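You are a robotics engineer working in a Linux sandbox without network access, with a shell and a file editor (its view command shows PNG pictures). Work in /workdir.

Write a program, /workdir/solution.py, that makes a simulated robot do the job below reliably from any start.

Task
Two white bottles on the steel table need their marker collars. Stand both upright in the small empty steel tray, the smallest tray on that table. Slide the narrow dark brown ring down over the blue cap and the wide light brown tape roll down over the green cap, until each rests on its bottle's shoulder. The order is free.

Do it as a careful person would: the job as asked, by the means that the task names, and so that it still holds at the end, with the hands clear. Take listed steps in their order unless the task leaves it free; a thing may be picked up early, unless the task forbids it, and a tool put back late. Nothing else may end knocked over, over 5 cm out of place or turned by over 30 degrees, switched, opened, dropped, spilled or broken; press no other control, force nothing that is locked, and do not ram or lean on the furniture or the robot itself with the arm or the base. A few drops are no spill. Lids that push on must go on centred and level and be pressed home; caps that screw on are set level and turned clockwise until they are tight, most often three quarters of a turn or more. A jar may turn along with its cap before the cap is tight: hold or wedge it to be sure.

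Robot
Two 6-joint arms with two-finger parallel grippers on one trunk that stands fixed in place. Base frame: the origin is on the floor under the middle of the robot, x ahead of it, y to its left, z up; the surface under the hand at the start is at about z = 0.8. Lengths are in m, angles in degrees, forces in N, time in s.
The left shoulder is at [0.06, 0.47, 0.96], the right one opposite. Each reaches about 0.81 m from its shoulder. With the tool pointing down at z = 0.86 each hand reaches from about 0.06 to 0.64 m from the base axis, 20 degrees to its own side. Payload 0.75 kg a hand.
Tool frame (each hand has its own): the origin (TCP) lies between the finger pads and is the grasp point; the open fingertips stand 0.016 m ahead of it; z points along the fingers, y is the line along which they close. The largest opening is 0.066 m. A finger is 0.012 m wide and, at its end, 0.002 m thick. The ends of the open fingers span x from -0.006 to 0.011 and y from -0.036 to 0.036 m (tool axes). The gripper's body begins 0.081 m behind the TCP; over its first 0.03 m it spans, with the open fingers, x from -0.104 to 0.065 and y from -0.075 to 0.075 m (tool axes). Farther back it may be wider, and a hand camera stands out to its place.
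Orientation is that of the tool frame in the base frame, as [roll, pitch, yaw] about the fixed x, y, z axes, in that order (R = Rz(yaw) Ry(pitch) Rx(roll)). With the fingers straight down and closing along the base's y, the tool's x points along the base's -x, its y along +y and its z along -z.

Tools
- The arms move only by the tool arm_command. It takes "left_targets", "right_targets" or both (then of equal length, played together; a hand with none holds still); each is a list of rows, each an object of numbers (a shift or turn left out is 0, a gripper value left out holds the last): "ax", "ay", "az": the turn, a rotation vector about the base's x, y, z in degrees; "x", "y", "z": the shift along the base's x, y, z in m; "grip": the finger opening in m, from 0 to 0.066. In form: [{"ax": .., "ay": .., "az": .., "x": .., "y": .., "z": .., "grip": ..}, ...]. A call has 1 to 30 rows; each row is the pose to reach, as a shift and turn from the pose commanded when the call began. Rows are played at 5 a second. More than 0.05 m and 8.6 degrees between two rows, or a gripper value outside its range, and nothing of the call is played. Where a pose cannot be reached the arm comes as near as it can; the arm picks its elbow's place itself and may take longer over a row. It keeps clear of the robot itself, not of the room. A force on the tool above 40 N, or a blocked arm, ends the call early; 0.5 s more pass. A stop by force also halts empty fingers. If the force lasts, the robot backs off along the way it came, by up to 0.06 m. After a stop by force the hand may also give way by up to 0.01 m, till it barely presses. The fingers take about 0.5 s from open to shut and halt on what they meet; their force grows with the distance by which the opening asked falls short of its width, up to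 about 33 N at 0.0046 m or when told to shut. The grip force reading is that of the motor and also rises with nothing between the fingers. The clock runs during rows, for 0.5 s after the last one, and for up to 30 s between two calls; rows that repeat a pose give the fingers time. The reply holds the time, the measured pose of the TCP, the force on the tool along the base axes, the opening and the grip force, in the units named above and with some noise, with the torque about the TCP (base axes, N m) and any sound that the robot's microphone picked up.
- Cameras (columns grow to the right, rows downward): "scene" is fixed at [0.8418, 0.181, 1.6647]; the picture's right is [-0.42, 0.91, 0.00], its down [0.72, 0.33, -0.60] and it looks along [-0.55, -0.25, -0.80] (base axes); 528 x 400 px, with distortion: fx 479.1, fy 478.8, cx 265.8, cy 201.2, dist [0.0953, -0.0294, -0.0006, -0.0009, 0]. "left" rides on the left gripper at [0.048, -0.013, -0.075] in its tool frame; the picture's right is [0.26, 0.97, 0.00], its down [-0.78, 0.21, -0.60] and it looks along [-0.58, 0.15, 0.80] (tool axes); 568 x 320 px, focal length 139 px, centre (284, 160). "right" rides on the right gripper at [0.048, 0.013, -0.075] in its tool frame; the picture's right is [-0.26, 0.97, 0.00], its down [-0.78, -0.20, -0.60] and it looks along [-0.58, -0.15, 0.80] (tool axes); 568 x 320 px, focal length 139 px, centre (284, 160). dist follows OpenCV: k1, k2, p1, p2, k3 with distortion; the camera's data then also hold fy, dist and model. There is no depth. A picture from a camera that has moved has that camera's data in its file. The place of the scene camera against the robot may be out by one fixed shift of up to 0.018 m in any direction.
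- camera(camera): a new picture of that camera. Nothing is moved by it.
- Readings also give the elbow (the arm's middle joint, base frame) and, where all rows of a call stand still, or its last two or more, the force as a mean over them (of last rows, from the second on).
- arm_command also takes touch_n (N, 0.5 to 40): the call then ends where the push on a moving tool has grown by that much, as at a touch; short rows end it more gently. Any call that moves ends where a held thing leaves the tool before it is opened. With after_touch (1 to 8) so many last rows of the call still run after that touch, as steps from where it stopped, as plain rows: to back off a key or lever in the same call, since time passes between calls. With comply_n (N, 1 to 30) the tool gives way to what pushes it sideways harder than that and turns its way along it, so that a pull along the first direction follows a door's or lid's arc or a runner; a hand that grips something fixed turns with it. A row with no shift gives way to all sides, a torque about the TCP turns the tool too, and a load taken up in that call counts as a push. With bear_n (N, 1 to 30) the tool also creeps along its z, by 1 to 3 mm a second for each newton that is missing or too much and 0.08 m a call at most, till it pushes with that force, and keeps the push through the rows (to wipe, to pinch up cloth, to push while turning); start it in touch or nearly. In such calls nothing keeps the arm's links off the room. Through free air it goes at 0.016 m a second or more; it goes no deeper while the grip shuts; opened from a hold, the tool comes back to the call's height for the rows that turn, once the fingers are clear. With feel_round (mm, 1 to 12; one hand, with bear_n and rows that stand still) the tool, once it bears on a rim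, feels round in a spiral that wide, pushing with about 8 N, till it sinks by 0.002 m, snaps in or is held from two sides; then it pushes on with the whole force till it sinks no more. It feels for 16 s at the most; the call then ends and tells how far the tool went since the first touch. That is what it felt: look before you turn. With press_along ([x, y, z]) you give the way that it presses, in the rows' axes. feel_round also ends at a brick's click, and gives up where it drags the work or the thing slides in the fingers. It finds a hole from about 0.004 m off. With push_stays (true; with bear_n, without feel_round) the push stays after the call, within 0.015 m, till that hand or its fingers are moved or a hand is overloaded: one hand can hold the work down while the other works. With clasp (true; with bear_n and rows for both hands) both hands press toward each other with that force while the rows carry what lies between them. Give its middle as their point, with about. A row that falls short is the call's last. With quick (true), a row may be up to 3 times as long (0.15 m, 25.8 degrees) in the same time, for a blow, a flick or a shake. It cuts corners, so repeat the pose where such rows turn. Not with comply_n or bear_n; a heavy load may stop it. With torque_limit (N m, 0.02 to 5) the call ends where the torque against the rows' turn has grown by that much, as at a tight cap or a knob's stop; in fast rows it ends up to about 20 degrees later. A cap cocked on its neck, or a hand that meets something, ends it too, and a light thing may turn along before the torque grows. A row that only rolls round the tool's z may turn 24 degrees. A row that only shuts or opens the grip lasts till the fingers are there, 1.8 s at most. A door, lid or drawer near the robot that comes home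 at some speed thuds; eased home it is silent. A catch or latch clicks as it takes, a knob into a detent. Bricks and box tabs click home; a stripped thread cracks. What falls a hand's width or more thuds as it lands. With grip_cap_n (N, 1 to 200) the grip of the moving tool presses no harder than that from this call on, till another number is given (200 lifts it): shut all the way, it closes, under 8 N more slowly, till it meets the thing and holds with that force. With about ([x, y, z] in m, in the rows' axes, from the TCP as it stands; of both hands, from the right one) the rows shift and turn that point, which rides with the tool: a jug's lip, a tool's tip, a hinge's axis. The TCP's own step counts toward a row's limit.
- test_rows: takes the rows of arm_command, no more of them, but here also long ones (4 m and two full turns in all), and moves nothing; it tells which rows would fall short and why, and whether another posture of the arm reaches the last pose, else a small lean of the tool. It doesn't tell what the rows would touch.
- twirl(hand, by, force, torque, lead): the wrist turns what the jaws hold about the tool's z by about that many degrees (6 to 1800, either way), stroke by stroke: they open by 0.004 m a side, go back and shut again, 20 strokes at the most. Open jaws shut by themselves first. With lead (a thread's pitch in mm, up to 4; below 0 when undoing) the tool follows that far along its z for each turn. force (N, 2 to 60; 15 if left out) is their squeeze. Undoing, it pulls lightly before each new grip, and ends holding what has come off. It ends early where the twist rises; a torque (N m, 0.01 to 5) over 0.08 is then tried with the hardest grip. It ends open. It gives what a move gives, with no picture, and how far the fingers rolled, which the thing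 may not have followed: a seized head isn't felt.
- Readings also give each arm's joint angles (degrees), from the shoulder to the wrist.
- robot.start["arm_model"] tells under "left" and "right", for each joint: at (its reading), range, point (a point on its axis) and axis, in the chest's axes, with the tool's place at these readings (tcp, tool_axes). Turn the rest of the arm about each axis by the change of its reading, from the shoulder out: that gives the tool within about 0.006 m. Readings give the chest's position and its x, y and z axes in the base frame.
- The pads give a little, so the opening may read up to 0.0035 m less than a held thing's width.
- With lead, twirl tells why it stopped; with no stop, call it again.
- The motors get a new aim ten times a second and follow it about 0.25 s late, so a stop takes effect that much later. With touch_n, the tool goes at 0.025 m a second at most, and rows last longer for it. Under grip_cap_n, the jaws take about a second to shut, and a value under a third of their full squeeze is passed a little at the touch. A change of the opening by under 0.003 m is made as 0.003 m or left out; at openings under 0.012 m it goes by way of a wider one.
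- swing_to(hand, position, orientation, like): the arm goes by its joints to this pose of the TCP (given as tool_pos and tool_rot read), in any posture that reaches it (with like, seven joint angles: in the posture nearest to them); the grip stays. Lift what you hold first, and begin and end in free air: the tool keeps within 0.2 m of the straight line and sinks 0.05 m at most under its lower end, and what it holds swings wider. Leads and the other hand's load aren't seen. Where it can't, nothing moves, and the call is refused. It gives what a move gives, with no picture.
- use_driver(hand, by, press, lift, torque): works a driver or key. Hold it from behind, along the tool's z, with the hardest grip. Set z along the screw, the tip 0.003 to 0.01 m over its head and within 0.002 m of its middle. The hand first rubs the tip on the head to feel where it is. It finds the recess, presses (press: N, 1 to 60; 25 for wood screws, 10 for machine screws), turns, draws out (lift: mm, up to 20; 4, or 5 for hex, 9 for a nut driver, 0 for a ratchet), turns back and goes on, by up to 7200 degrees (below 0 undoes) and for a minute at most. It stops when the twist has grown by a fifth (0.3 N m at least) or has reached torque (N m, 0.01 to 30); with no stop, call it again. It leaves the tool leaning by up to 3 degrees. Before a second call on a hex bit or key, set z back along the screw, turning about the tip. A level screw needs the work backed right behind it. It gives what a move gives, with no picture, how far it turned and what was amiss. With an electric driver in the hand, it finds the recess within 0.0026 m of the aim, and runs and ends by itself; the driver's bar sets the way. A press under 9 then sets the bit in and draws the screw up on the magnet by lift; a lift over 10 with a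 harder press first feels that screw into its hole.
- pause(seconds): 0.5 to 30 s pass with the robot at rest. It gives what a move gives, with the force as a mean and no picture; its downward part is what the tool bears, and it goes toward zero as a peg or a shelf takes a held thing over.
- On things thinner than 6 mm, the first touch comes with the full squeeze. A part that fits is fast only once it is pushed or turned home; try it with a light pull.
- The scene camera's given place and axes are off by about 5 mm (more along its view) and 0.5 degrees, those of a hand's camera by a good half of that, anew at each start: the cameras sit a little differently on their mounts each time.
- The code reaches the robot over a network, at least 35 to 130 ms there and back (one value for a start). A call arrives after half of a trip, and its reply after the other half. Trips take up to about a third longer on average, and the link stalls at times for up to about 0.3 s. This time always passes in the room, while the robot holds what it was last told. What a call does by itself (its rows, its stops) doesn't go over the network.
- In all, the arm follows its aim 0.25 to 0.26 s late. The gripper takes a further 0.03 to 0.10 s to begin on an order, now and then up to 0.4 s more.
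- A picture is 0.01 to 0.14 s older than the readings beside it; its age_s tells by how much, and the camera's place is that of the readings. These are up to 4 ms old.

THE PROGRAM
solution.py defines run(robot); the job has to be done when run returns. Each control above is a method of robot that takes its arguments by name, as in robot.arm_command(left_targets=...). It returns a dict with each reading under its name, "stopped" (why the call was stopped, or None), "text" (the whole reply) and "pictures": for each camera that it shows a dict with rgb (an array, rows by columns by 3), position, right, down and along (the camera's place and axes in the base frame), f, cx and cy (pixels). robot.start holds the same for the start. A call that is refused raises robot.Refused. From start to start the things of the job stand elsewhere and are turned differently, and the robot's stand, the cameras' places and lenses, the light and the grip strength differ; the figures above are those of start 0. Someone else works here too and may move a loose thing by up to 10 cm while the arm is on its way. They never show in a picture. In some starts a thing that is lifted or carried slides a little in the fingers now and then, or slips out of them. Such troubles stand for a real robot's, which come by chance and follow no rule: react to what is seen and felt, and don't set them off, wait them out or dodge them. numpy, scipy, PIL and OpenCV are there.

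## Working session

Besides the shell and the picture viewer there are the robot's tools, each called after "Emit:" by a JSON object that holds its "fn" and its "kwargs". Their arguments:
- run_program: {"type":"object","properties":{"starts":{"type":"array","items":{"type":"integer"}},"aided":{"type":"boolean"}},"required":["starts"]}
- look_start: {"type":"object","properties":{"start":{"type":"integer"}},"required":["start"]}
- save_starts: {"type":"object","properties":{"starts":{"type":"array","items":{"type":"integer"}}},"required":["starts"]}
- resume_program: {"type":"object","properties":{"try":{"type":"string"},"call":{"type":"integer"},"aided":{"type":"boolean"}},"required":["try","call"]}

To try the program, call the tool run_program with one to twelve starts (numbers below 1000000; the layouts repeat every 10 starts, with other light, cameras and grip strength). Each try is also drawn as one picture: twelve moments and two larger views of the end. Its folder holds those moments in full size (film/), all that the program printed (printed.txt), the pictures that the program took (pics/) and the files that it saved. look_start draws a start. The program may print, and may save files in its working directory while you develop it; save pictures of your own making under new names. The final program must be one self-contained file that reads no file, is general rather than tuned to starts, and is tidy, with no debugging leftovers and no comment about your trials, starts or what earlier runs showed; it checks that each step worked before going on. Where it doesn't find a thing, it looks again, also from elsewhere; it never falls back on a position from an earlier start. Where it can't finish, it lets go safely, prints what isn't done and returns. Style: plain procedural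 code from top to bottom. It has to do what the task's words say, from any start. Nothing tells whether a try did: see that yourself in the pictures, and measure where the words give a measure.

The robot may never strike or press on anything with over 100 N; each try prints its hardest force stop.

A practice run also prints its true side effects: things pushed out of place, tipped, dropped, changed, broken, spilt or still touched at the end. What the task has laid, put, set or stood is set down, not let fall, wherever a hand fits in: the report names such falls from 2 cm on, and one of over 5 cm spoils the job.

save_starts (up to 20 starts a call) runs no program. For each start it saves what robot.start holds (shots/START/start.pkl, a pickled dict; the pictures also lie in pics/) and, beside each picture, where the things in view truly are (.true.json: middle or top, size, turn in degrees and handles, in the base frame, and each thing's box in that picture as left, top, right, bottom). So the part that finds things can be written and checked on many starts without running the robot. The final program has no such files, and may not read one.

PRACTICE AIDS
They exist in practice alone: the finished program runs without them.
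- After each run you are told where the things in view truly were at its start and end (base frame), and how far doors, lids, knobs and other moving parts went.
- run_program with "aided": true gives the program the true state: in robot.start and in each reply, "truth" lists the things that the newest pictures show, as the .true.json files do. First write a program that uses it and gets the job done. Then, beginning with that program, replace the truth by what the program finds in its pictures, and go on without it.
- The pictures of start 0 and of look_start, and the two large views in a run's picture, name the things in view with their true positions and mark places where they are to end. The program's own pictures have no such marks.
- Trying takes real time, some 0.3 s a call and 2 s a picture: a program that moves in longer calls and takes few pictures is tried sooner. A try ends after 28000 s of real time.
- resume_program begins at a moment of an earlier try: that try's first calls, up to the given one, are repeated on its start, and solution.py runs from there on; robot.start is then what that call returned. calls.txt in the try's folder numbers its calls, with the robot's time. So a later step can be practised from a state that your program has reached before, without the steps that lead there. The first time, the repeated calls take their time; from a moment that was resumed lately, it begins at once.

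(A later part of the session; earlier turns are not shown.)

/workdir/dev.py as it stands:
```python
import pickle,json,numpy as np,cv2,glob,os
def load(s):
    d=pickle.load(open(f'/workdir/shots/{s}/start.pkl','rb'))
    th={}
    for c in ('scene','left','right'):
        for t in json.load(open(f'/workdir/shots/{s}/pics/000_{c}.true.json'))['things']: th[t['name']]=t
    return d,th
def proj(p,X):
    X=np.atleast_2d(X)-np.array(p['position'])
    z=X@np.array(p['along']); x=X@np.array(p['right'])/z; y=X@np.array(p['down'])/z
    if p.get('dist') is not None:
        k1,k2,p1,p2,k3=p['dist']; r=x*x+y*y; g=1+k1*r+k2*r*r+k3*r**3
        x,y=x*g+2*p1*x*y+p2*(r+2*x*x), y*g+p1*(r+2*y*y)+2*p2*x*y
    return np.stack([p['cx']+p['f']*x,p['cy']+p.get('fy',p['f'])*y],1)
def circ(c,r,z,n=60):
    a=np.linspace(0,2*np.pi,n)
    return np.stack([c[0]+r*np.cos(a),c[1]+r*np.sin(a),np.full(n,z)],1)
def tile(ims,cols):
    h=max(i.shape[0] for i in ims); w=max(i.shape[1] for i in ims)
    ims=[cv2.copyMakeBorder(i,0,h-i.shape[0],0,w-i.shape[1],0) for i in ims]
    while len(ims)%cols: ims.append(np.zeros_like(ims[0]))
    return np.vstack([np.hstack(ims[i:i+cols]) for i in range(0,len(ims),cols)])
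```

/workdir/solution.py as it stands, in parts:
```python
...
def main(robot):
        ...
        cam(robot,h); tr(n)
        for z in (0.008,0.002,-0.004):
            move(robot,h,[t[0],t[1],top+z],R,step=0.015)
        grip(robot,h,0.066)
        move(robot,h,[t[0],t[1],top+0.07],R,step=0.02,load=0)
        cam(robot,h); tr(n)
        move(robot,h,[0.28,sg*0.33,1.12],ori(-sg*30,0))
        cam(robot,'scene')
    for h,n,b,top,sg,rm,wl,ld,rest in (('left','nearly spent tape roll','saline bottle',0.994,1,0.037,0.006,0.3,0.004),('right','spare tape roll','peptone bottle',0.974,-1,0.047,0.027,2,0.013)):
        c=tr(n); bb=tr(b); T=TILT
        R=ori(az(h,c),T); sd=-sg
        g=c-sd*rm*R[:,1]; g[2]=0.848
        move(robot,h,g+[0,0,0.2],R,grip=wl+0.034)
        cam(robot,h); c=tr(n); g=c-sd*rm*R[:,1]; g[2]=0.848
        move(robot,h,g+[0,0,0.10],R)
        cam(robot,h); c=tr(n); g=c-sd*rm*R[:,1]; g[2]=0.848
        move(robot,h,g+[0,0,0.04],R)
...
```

```bash
cd /workdir; sed -E 's/ F \[[^]]*\]//; s/ +/ /g; s/t=[0-9.]+ //; s/nearly spent tape roll/narrow/; s/spare tape roll/wide/; s/ bottle//' runs/004_start0/out.txt | awk 'NR<22 || NR>42'; python3 -c "
from dev import *
fs=sorted(glob.glob('runs/004_start0/pics/*_left.png'))[7:]
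fs=[fs[i] for i in (0,2,4,6,7,8,10,13,15)]
g=sorted(glob.glob('runs/004_start0/pics/*_right.png'))[7:]
fs+=[g[i] for i in (2,4,6,7,8,13)]
ims=[]
for f in fs:
    im=cv2.imread(f); cv2.putText(im,os.path.basename(f),(5,310),0,0.6,(0,255,255),2); ims.append(im)
cv2.imwrite('v/z.png',tile(ims,3))
"
```

```text
move [0.2818 0.3294 1.1189] err [ 1.8 -0.6 -1.1] [0. 0.7 0.2] w 0.0659 0.0 
move [ 0.2805 -0.3295 1.1196] err [ 0.5 0.5 -0.4] [ 0.1 0.8 -0.5] w 0.0659 0.1 
 truth saline [0.438, 0.214, 0.895] tilt 0 [0.8, 0.99] -86.0
move [0.4361 0.2153 1.0893] err [-1.9 1.3 -0.7] [-0.2 0.2 -0. ] w 0.0659 0.1 
 truth saline [0.438, 0.214, 0.895] tilt 0 [0.8, 0.99] -86.0
move [0.4358 0.212 1.0319] err [-2.2 -2. 1.9] [-0.3 -0.1 -0.4] w 0.0659 0.1 
 truth saline [0.438, 0.214, 0.895] tilt 0 [0.8, 0.99] -86.0
move [0.4374 0.2146 0.9843] err [-0.6 0.6 -1.7] [ 0.2 -0.2 0. ] w 0.0659 0.0 
move [0.4395 0.2143 0.9848] err [ 1.5 0.3 -1.2] [-0. 0.3 -0.1] w 0.0659 0.1 
 truth saline [0.438, 0.214, 0.895] tilt 0 [0.8, 0.99] -86.0
grip [0.4404 0.2138 0.986 ] w 0.037 32.7 
move [0.4385 0.2121 1.0529] err [ 0.5 -1.9 2.9] [-0.4 -0.6 0.1] w 0.037 32.9 
 truth saline [0.439, 0.213, 0.962] tilt 1 [0.866, 1.058] -86.0
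move [0.4631 0.0727 1.0486] err [-1.9 0.7 -1.4] [-0.4 0.4 0.1] w 0.037 33.3 
 truth saline [0.463, 0.074, 0.958] tilt 2 [0.862, 1.055] -96.0
move [0.4661 0.0718 0.9973] err [ 1.1 -0.2 -0.7] [ 0.3 0. -0.1] w 0.037 33.2 
move [0.4657 0.0707 0.9918] err [ 0.7 -1.3 -0.2] [-0.1 -0.1 -0.1] w 0.037 33.2 
move [0.465 0.0715 0.9904] err [ 0. -0.5 4.4] [-0.4 -0.4 -0.1] w 0.037 33.0 
grip [0.4644 0.0713 0.9954] w 0.0659 0.0 
move [0.4645 0.0724 1.0469] err [ -0.5 0.4 -13.1] [ 1.1 1. -0.1] w 0.0659 0.0 
 truth saline [0.465, 0.072, 0.899] tilt 0 [0.804, 0.994] -96.0
 truth narrow [0.312, 0.203, 0.824] tilt 0 [0.8, 0.848] -70.0
 truth saline [0.465, 0.072, 0.899] tilt 0 [0.804, 0.994] -96.0
move [0.3392 0.2296 1.0485] err [0.3 1.2 0.5] [0.3 0. 0.3] w 0.04 0.1 
 truth narrow [0.312, 0.203, 0.824] tilt 0 [0.8, 0.848] -70.0
move [0.3375 0.2275 0.9492] err [-1.4 -0.9 1.2] [-0.3 -0.1 -0.2] w 0.04 0.0 
 truth narrow [0.312, 0.203, 0.824] tilt 0 [0.8, 0.848] -70.0
move [0.3378 0.2293 0.8878] err [-1.1 0.9 -0.2] [ 0.1 0.1 -0.2] w 0.04 0.1 
 truth narrow [0.312, 0.203, 0.824] tilt 0 [0.8, 0.848] -70.0
move [0.3389 0.2288 0.8433] err [-0. 0.4 -0.7] [ 0.1 0.1 -0. ] w 0.04 0.1 
move [0.3394 0.2292 0.8425] err [ 0.5 0.8 -1.5] [ 0. -0. 0.5] w 0.04 0.0 
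 truth narrow [0.312, 0.203, 0.824] tilt 0 [0.8, 0.848] -70.0
grip [0.3393 0.2294 0.8429] w 0.0041 33.2 
 truth narrow [0.311, 0.208, 0.826] tilt 2 [0.799, 0.852] -76.0
move [0.3389 0.2267 0.878 ] err [-0. -1.7 0. ] [-0.3 -0.1 0. ] w 0.0041 32.9 
 truth narrow [0.311, 0.205, 0.861] tilt 2 [0.835, 0.888] -76.0
move [0.3401 0.227 1.0646] err [ 1.2 -1.4 0.6] [-0.1 0. -0.4] w 0.0041 33.1 
move [0.4414 0.149 1.0581] err [ 0.4 1.5 -0.9] [ 0.3 0.3 -0.1] w 0.0041 32.9 
 truth narrow [0.416, 0.126, 1.041] tilt 2 [1.015, 1.067] -74.0
move [0.4414 0.0475 1.0572] err [-0.5 -1. -1.8] [ 0.1 0. -0.1] w 0.0041 32.4 
 truth narrow [0.416, 0.025, 1.039] tilt 2 [1.013, 1.064] -74.0
move [0.4933 0.0962 1.0539] err [ 2.4 -2.2 -0.1] [-0.2 -0.5 0.4] w 0.0041 33.2 
 truth narrow [0.467, 0.073, 1.036] tilt 2 [1.01, 1.061] -74.0
 truth saline [0.465, 0.072, 0.899] tilt 0 [0.804, 0.994] -96.0
move [0.4898 0.0958 1.0452] err [-1.5 0.6 -3.8] [0.5 0.5 0. ] w 0.0041 33.0 
 truth narrow [0.463, 0.073, 1.028] tilt 2 [1.002, 1.053] -74.0
move [0.4896 0.095 1.0264] err [-1.7 -0.2 2.4] [ 0.1 0.2 -0.1] w 0.0041 32.4 
 truth narrow [0.463, 0.073, 1.008] tilt 2 [0.983, 1.034] -74.0
move [0.4897 0.095 1.0022] err [-1.6 -0.2 0.2] [-0.1 -0.1 0. ] w 0.0041 32.7 
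 truth narrow [0.463, 0.073, 0.984] tilt 2 [0.958, 1.01] -74.0
move [0.4928 0.0966 0.9979] err [1.5 1.4 1.9] [-0.3 -0.4 -0.1] w 0.0041 33.2 
 truth narrow [0.466, 0.074, 0.98] tilt 2 [0.954, 1.006] -74.0
move [0.492 0.095 0.9913] err [ 0.7 -0.2 1.3] [ 0.1 0.1 -0.1] w 0.0041 33.1 
 truth narrow [0.466, 0.073, 0.973] tilt 2 [0.948, 0.999] -74.0
grip [0.4918 0.0948 0.9912] w 0.0151 0.1 
 truth narrow [0.466, 0.073, 0.967] tilt 1 [0.942, 0.992] -74.0
 truth saline [0.465, 0.072, 0.899] tilt 0 [0.804, 0.994] -96.0
move [0.4906 0.0956 1.0516] err [-0.7 0.4 -2.4] [-0.1 0.1 -0.2] w 0.0151 0.1 
 truth narrow [0.466, 0.073, 0.967] tilt 1 [0.942, 0.992] -74.0
 truth saline [0.465, 0.072, 0.899] tilt 0 [0.804, 0.994] -96.0
move [0.2826 0.3266 1.1226] err [ 2.6 -3.4 2.6] [ 0.3 -0.1 0.2] w 0.0659 0.0 
 truth narrow [0.466, 0.073, 0.967] tilt 1 [0.942, 0.992] -74.0
 truth saline [0.465, 0.072, 0.899] tilt 0 [0.804, 0.994] -96.0
 truth wide [0.281, -0.219, 0.824] tilt 0 [0.8, 0.848] 37.0
 truth peptone [0.466, -0.079, 0.889] tilt 0 [0.804, 0.974] -66.0
move [ 0.3145 -0.2493 1.0488] err [-1.8 0.8 0.8] [-0.3 0.4 -0.3] w 0.0609 0.1 
 truth wide [0.281, -0.219, 0.824] tilt 0 [0.8, 0.848] 37.0
move [ 0.3183 -0.2511 0.9466] err [ 2. -1. -1.4] [ 0. -0.1 0.1] w 0.0609 0.1 
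 truth wide [0.281, -0.219, 0.824] tilt 0 [0.8, 0.848] 37.0
move [ 0.3157 -0.2497 0.8892] err [-0.6 0.4 1.2] [ 0.1 -0.2 0. ] w 0.0609 0.0 
 truth wide [0.281, -0.219, 0.824] tilt 0 [0.8, 0.848] 37.0
move [ 0.3161 -0.2502 0.8438] err [-0.2 -0.1 -0.2] [ 0.2 -0.1 0.3] w 0.0609 0.1 
move [ 0.3171 -0.2495 0.8438] err [ 0.8 0.6 -0.2] [ 0.3 0.1 -0.1] w 0.0609 0.0 
 truth wide [0.281, -0.219, 0.824] tilt 0 [0.8, 0.848] 37.0
grip [ 0.3177 -0.2496 0.8445] w 0.0272 33.1 
 truth wide [0.28, -0.219, 0.824] tilt 0 [0.8, 0.848] 37.0
move [ 0.3155 -0.2491 0.8782] err [-0.8 1. 0.2] [ 0. -0.4 0.5] w 0.0272 33.1 
 truth wide [0.278, -0.219, 0.857] tilt 1 [0.833, 0.882] 38.0
move [ 0.3176 -0.2514 1.0453] err [ 1.3 -1.3 1.3] [-0.1 0.1 -0.2] w 0.0272 33.7 
move [ 0.4484 -0.1616 1.0359] err [ 0.2 -0.2 -3.1] [-0.1 0.2 0.5] w 0.0272 32.9 
 truth wide [0.415, -0.127, 1.015] tilt 0 [0.99, 1.039] 33.0
move [ 0.4483 -0.0606 1.038 ] err [-1.7 1.8 -1. ] [-0.1 0. 0.1] w 0.0272 33.2 
 truth wide [0.415, -0.026, 1.017] tilt 1 [0.992, 1.042] 32.0
move [ 0.5018 -0.1126 1.0379] err [3.2 0.3 3.9] [-0.1 -0.5 -0.8] w 0.0272 32.6 
 truth wide [0.468, -0.078, 1.016] tilt 1 [0.991, 1.041] 31.0
 truth peptone [0.466, -0.079, 0.889] tilt 0 [0.804, 0.974] -66.0
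move [ 0.4983 -0.1147 1.0255] err [-1.5 -1.1 -3.5] [-0. 0.7 0.1] w 0.0272 33.7 
 truth wide [0.464, -0.08, 1.005] tilt 0 [0.98, 1.029] 32.0
move [ 0.499 -0.113 1.0039] err [-0.8 0.6 -0.1] [-0. -0. 0.3] w 0.0272 32.8 
 truth wide [0.465, -0.079, 0.983] tilt 1 [0.958, 1.007] 32.0
move [ 0.4981 -0.1136 0.9873] err [-1.7 0. -3.7] [-0.2 0.2 -0. ] w 0.0272 32.7 
 truth wide [0.464, -0.08, 0.966] tilt 0 [0.941, 0.99] 32.0
move [ 0.4997 -0.1143 0.9861] err [-0.1 -0.7 1.1] [-0.1 0.1 -0.2] w 0.0272 33.2 
 truth wide [0.466, -0.08, 0.965] tilt 0 [0.941, 0.99] 32.0
move [ 0.5008 -0.1138 0.981 ] err [ 1. -0.2 2. ] [ 0.1 -0.3 -0.1] w 0.0272 32.8 
 truth wide [0.467, -0.079, 0.96] tilt 1 [0.935, 0.985] 32.0
grip [ 0.5005 -0.1135 0.9809] w 0.0361 0.0 
 truth wide [0.465, -0.079, 0.954] tilt 0 [0.929, 0.978] 33.0
 truth peptone [0.466, -0.079, 0.889] tilt 0 [0.804, 0.974] -66.0
move [ 0.5012 -0.1134 1.0339] err [ 1.4 0.2 -0.1] [ 0.1 -0.1 0.3] w 0.0361 0.0 
 truth wide [0.465, -0.079, 0.954] tilt 0 [0.929, 0.978] 33.0
 truth peptone [0.466, -0.079, 0.889] tilt 0 [0.804, 0.974] -66.0
move [ 0.2789 -0.3295 1.1213] err [-1.1 0.5 1.3] [-0. -0.4 0.1] w 0.0659 0.0 
 truth wide [0.465, -0.079, 0.954] tilt 0 [0.929, 0.978] 33.0
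 truth peptone [0.466, -0.079, 0.889] tilt 0 [0.804, 0.974] -66.0
```

View /workdir/v/z.png

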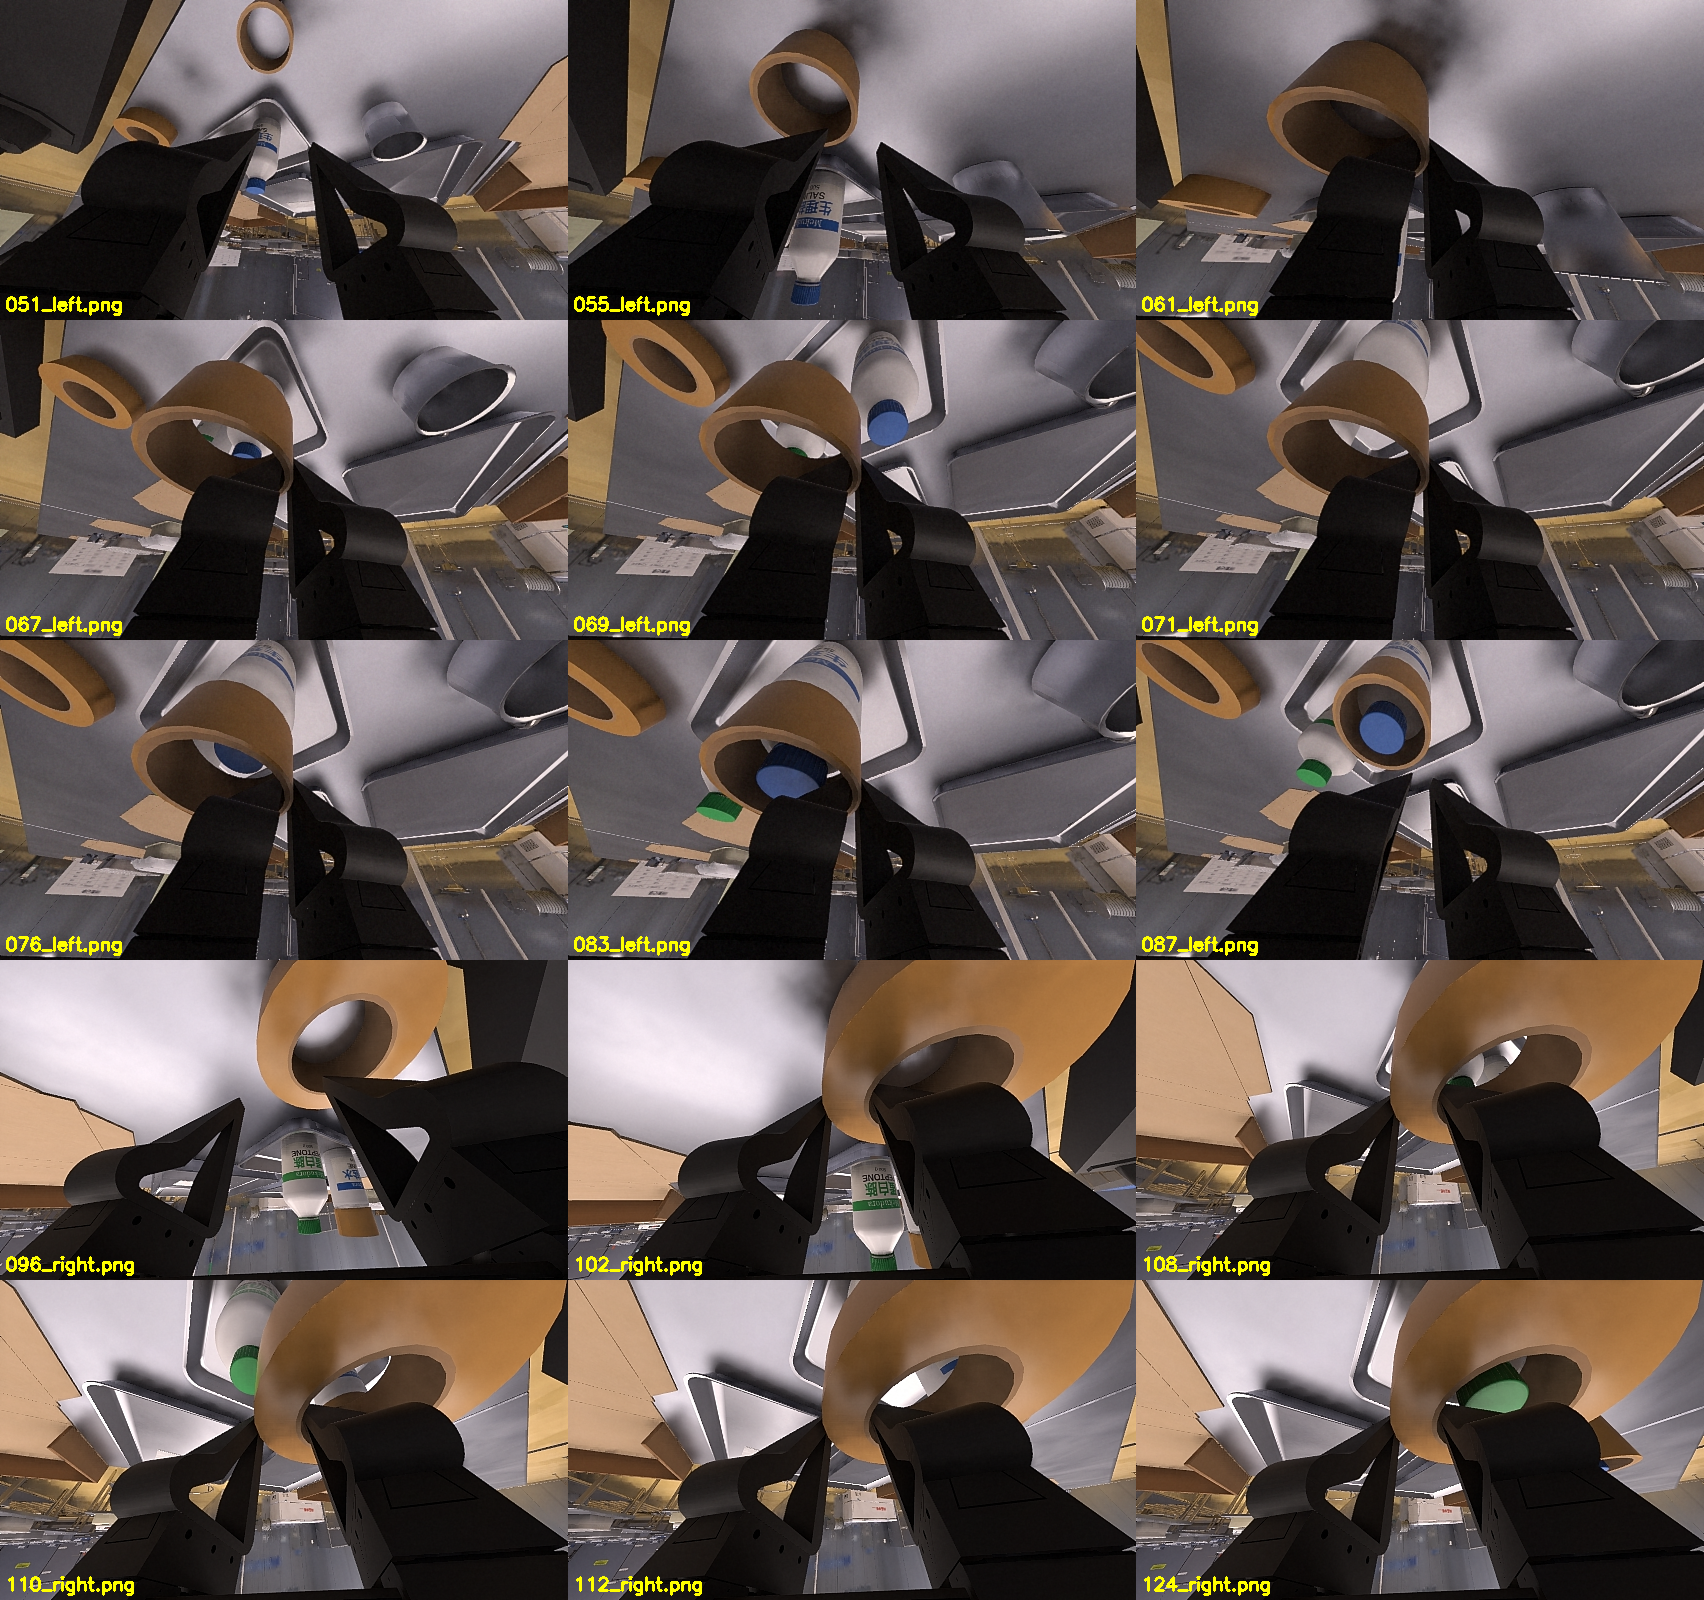

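Emit:
{"fn": "save_starts", "kwargs": {"starts": [20,21,22,23,24,25,26,27,28,29,30,31,32,33,34,35,36,37,38,39]}}

```text
shots/20: start.pkl, pics/000_scene.true.json, pics/000_right.true.json, pics/000_left.true.json
shots/21: start.pkl, pics/000_scene.true.json, pics/000_right.true.json, pics/000_left.true.json
shots/22: start.pkl, pics/000_scene.true.json, pics/000_right.true.json, pics/000_left.true.json
shots/23: start.pkl, pics/000_scene.true.json, pics/000_right.true.json, pics/000_left.true.json
shots/24: start.pkl, pics/000_scene.true.json, pics/000_right.true.json, pics/000_left.true.json
shots/25: start.pkl, pics/000_scene.true.json, pics/000_right.true.json, pics/000_left.true.json
shots/26: start.pkl, pics/000_scene.true.json, pics/000_right.true.json, pics/000_left.true.json
shots/27: start.pkl, pics/000_scene.true.json, pics/000_right.true.json, pics/000_left.true.json
shots/28: start.pkl, pics/000_scene.true.json, pics/000_right.true.json, pics/000_left.true.json
shots/29: start.pkl, pics/000_scene.true.json, pics/000_right.true.json, pics/000_left.true.json
shots/30: start.pkl, pics/000_scene.true.json, pics/000_right.true.json, pics/000_left.true.json
shots/31: start.pkl, pics/000_scene.true.json, pics/000_right.true.json, pics/000_left.true.json
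shots/32: start.pkl, pics/000_scene.true.json, pics/000_right.true.json, pics/000_left.true.json
shots/33: start.pkl, pics/000_scene.true.json, pics/000_right.true.json, pics/000_left.true.json
shots/34: start.pkl, pics/000_scene.true.json, pics/000_right.true.json, pics/000_left.true.json
shots/35: start.pkl, pics/000_scene.true.json, pics/000_right.true.json, pics/000_left.true.json
shots/36: start.pkl, pics/000_scene.true.json, pics/000_right.true.json, pics/000_left.true.json
shots/37: start.pkl, pics/000_scene.true.json, pics/000_right.true.json, pics/000_left.true.json
shots/38: start.pkl, pics/000_scene.true.json, pics/000_right.true.json, pics/000_left.true.json
shots/39: start.pkl, pics/000_scene.true.json, pics/000_right.true.json, pics/000_left.true.json
```

Emit:
{"fn": "save_starts", "kwargs": {"starts": [40,41,42,43,44,45,46,47,48,49,50,51,52,53,54,55,56,57,58,59]}}

```text
shots/40: start.pkl, pics/000_scene.true.json, pics/000_right.true.json, pics/000_left.true.json
shots/41: start.pkl, pics/000_scene.true.json, pics/000_right.true.json, pics/000_left.true.json
shots/42: start.pkl, pics/000_scene.true.json, pics/000_right.true.json, pics/000_left.true.json
shots/43: start.pkl, pics/000_scene.true.json, pics/000_right.true.json, pics/000_left.true.json
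shots/44: start.pkl, pics/000_scene.true.json, pics/000_right.true.json, pics/000_left.true.json
shots/45: start.pkl, pics/000_scene.true.json, pics/000_right.true.json, pics/000_left.true.json
shots/46: start.pkl, pics/000_scene.true.json, pics/000_right.true.json, pics/000_left.true.json
shots/47: start.pkl, pics/000_scene.true.json, pics/000_right.true.json, pics/000_left.true.json
shots/48: start.pkl, pics/000_scene.true.json, pics/000_right.true.json, pics/000_left.true.json
shots/49: start.pkl, pics/000_scene.true.json, pics/000_right.true.json, pics/000_left.true.json
shots/50: start.pkl, pics/000_scene.true.json, pics/000_right.true.json, pics/000_left.true.json
shots/51: start.pkl, pics/000_scene.true.json, pics/000_right.true.json, pics/000_left.true.json
shots/52: start.pkl, pics/000_scene.true.json, pics/000_right.true.json, pics/000_left.true.json
shots/53: start.pkl, pics/000_scene.true.json, pics/000_right.true.json, pics/000_left.true.json
shots/54: start.pkl, pics/000_scene.true.json, pics/000_right.true.json, pics/000_left.true.json
shots/55: start.pkl, pics/000_scene.true.json, pics/000_right.true.json, pics/000_left.true.json
shots/56: start.pkl, pics/000_scene.true.json, pics/000_right.true.json, pics/000_left.true.json
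shots/57: start.pkl, pics/000_scene.true.json, pics/000_right.true.json, pics/000_left.true.json
shots/58: start.pkl, pics/000_scene.true.json, pics/000_right.true.json, pics/000_left.true.json
shots/59: start.pkl, pics/000_scene.true.json, pics/000_right.true.json, pics/000_left.true.json
```

```bash
cd /workdir; python3 -c "
from dev import *
ims=[]
for s,z in ((0,.842),(2,.842),(9,.842),(16,.842),(11,.842),(14,.842)):
    d,th=load(s); p=d['pictures']['scene']
    x,y=np.meshgrid(-0.2+np.arange(520)*0.002,0.7-np.arange(700)*0.002)
    X=np.stack([x.ravel(),y.ravel(),0*x.ravel()+z],1)
    q=proj(p,X).reshape(700,520,2).astype(np.float32)-0.5
    im=cv2.remap(p['rgb'][:,:,::-1],q,None,cv2.INTER_CUBIC)
    im=(255*(im/255.)**0.8).astype(np.uint8)
    for k in range(-2,9): cv2.line(im,(100+50*k,0),(100+50*k,10),(0,0,255)); cv2.putText(im,'%.1f'%(k/10),(90+50*k,22),0,0.35,(0,0,255)); im[::10,100+50*k]=(0,0,255)
    t=th['steel tray']; c=t['top']; a=np.radians(t['yaw']); R=np.array([[np.cos(a),-np.sin(a)],[np.sin(a),np.cos(a)]])
    for v in ((.16,0),(-.16,0),(0,.12),(0,-.12),(.16,.12),(-.16,.12),(.16,-.12),(-.16,-.12)):
        w=R@v+c[:2]; cv2.circle(im,(int((w[0]+.2)/.002),int((.7-w[1])/.002)),1,(0,255,0),-1)
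    ims.append(im)
cv2.imwrite('v/z.png',tile(ims,3))
"
```

```text
(no output)
```

View /workdir/v/z.png

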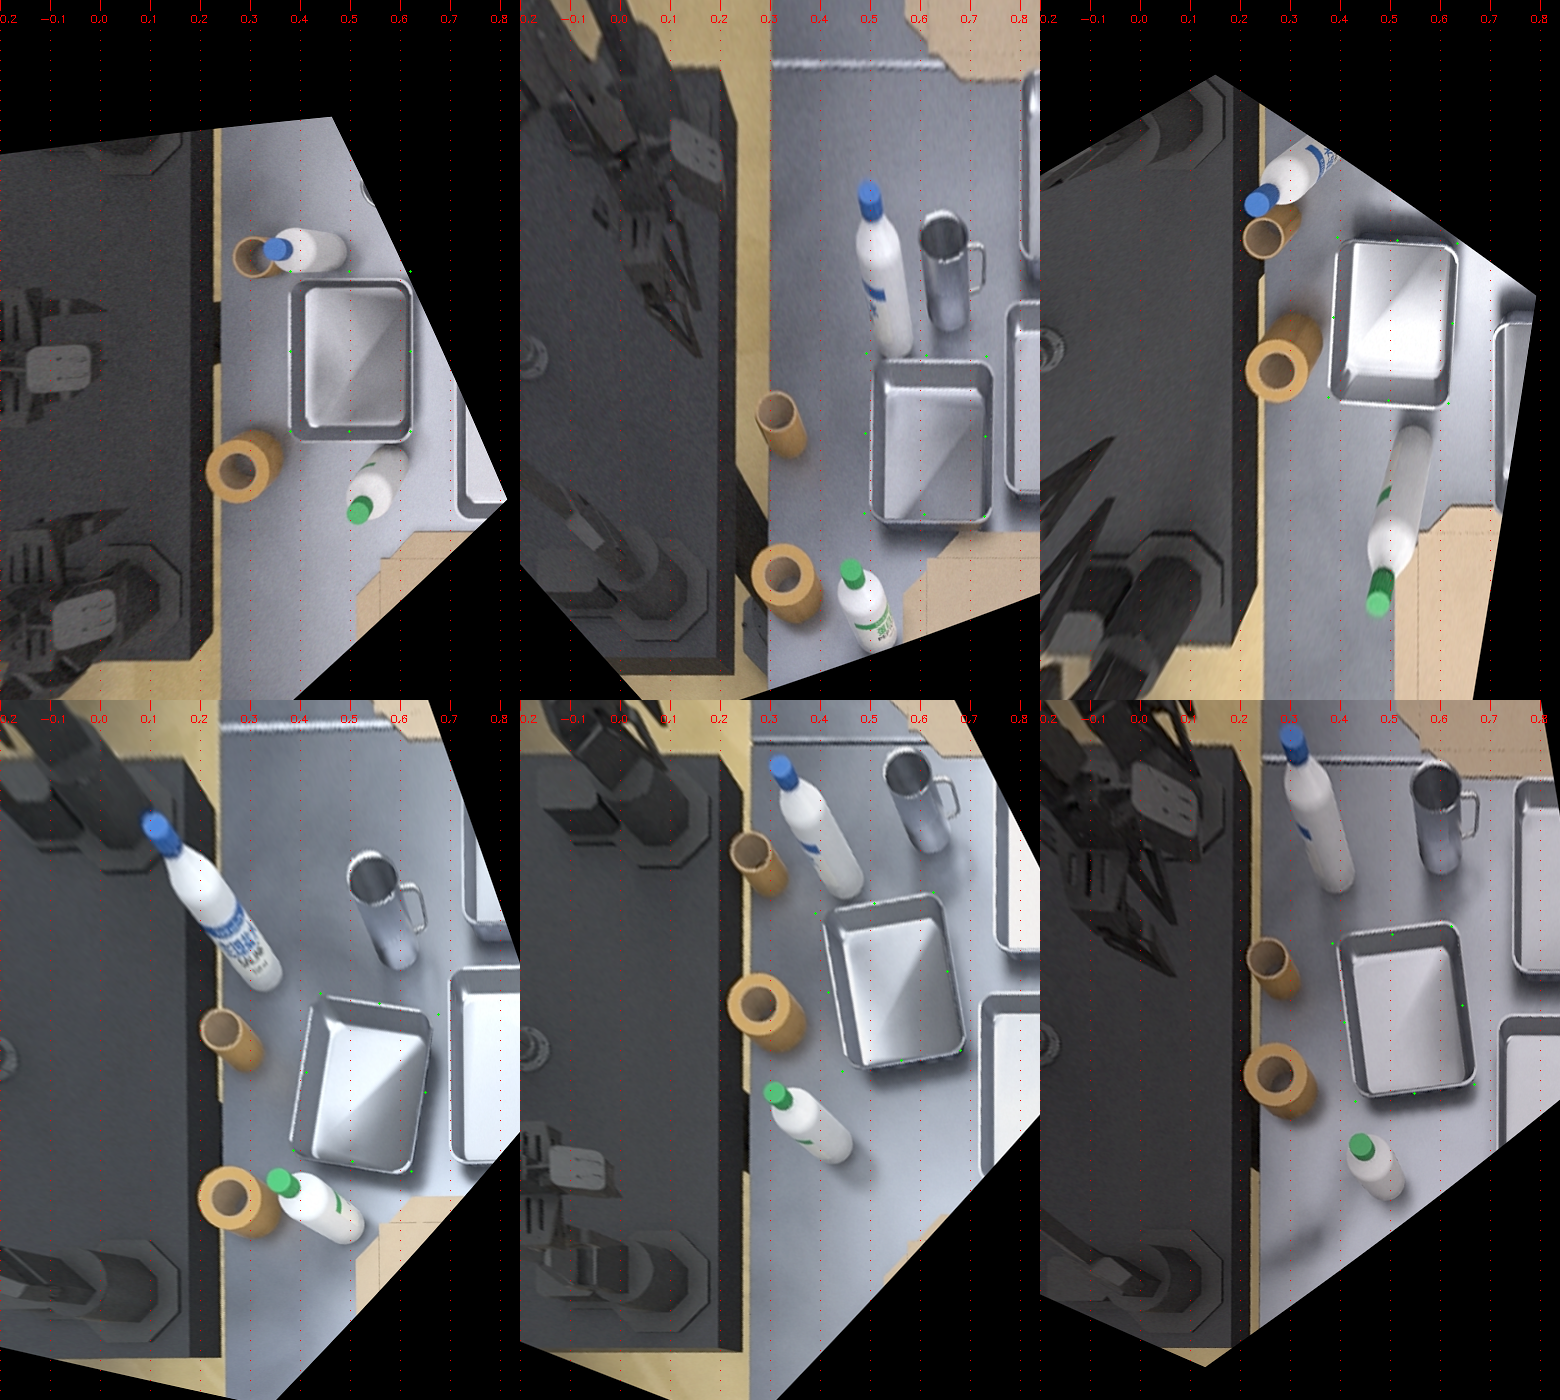

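```bash
cd /workdir; cat > an2.py <<'EOF'
from dev import *
from scipy.spatial.transform import Rotation as Rot
np.set_printoptions(precision=4,suppress=True)
d,_=load(0)
M={}
for h in ('left','right'):
    P=[];A=[]
    for s in range(60):
        d,_=load(s); p=d['pictures'][h]; R=Rot.from_euler('xyz',d[h+'_tool_rot'],degrees=True).as_matrix()
        P.append(R.T@(p['position']-d[h+'_tool_pos'])); A.append([R.T@p[k] for k in ('right','down','along')])
    A=np.mean(A,0); M[h]=dict(position=np.mean(P,0),right=A[0],down=A[1],along=A[2],f=138.6,cx=284,cy=160)
    print(h,M[h],np.std(P,0))
pickle.dump(M,open('v/mount.pkl','wb'))
st=np.array([load(s)[0]['pictures']['left']['rgb'] for s in range(60)]+[load(s)[0]['pictures']['right']['rgb'][:,::-1] for s in range(60)])
med=np.median(st,0)[:,:,::-1]
ims=[]
for im,g in ((med,0.066),(cv2.imread('runs/002_start0/pics/031_left.png'),0.066),(cv2.imread('runs/004_start0/pics/087_left.png'),0.0151)):
    im=(255*(im/255.)**0.5).astype(np.uint8); k=3
    im=cv2.resize(im,None,fx=k,fy=k,interpolation=cv2.INTER_CUBIC)
    for sg in (-1,1):
        for z in (0.016,0,-0.02,-0.04,-0.06):
            for x in (-0.02,-0.01,-0.006,0,0.006,0.01,0.02):
                q=proj(M['left'],[x,sg*g/2,z])[0]*k; cv2.circle(im,(int(q[0]),int(q[1])),2,(0,255,0) if x==0 else (0,0,255),-1)
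    ims.append(im[90*k:])
cv2.imwrite('v/z.png',tile(ims,1))
EOF
python3 an2.py
```

```text
left {'position': array([ 0.0479, -0.0127, -0.0752]), 'right': array([0.2561, 0.9667, 0.0001]), 'down': array([-0.7757,  0.2056, -0.5966]), 'along': array([-0.5768,  0.1527,  0.8025]), 'f': 138.6, 'cx': 284, 'cy': 160} [0.0002 0.0002 0.0002]
right {'position': array([ 0.0491,  0.0128, -0.0752]), 'right': array([-0.2558,  0.9667,  0.0002]), 'down': array([-0.7758, -0.2051, -0.5967]), 'along': array([-0.5768, -0.1527,  0.8025]), 'f': 138.6, 'cx': 284, 'cy': 160} [0.0002 0.0002 0.0002]
```

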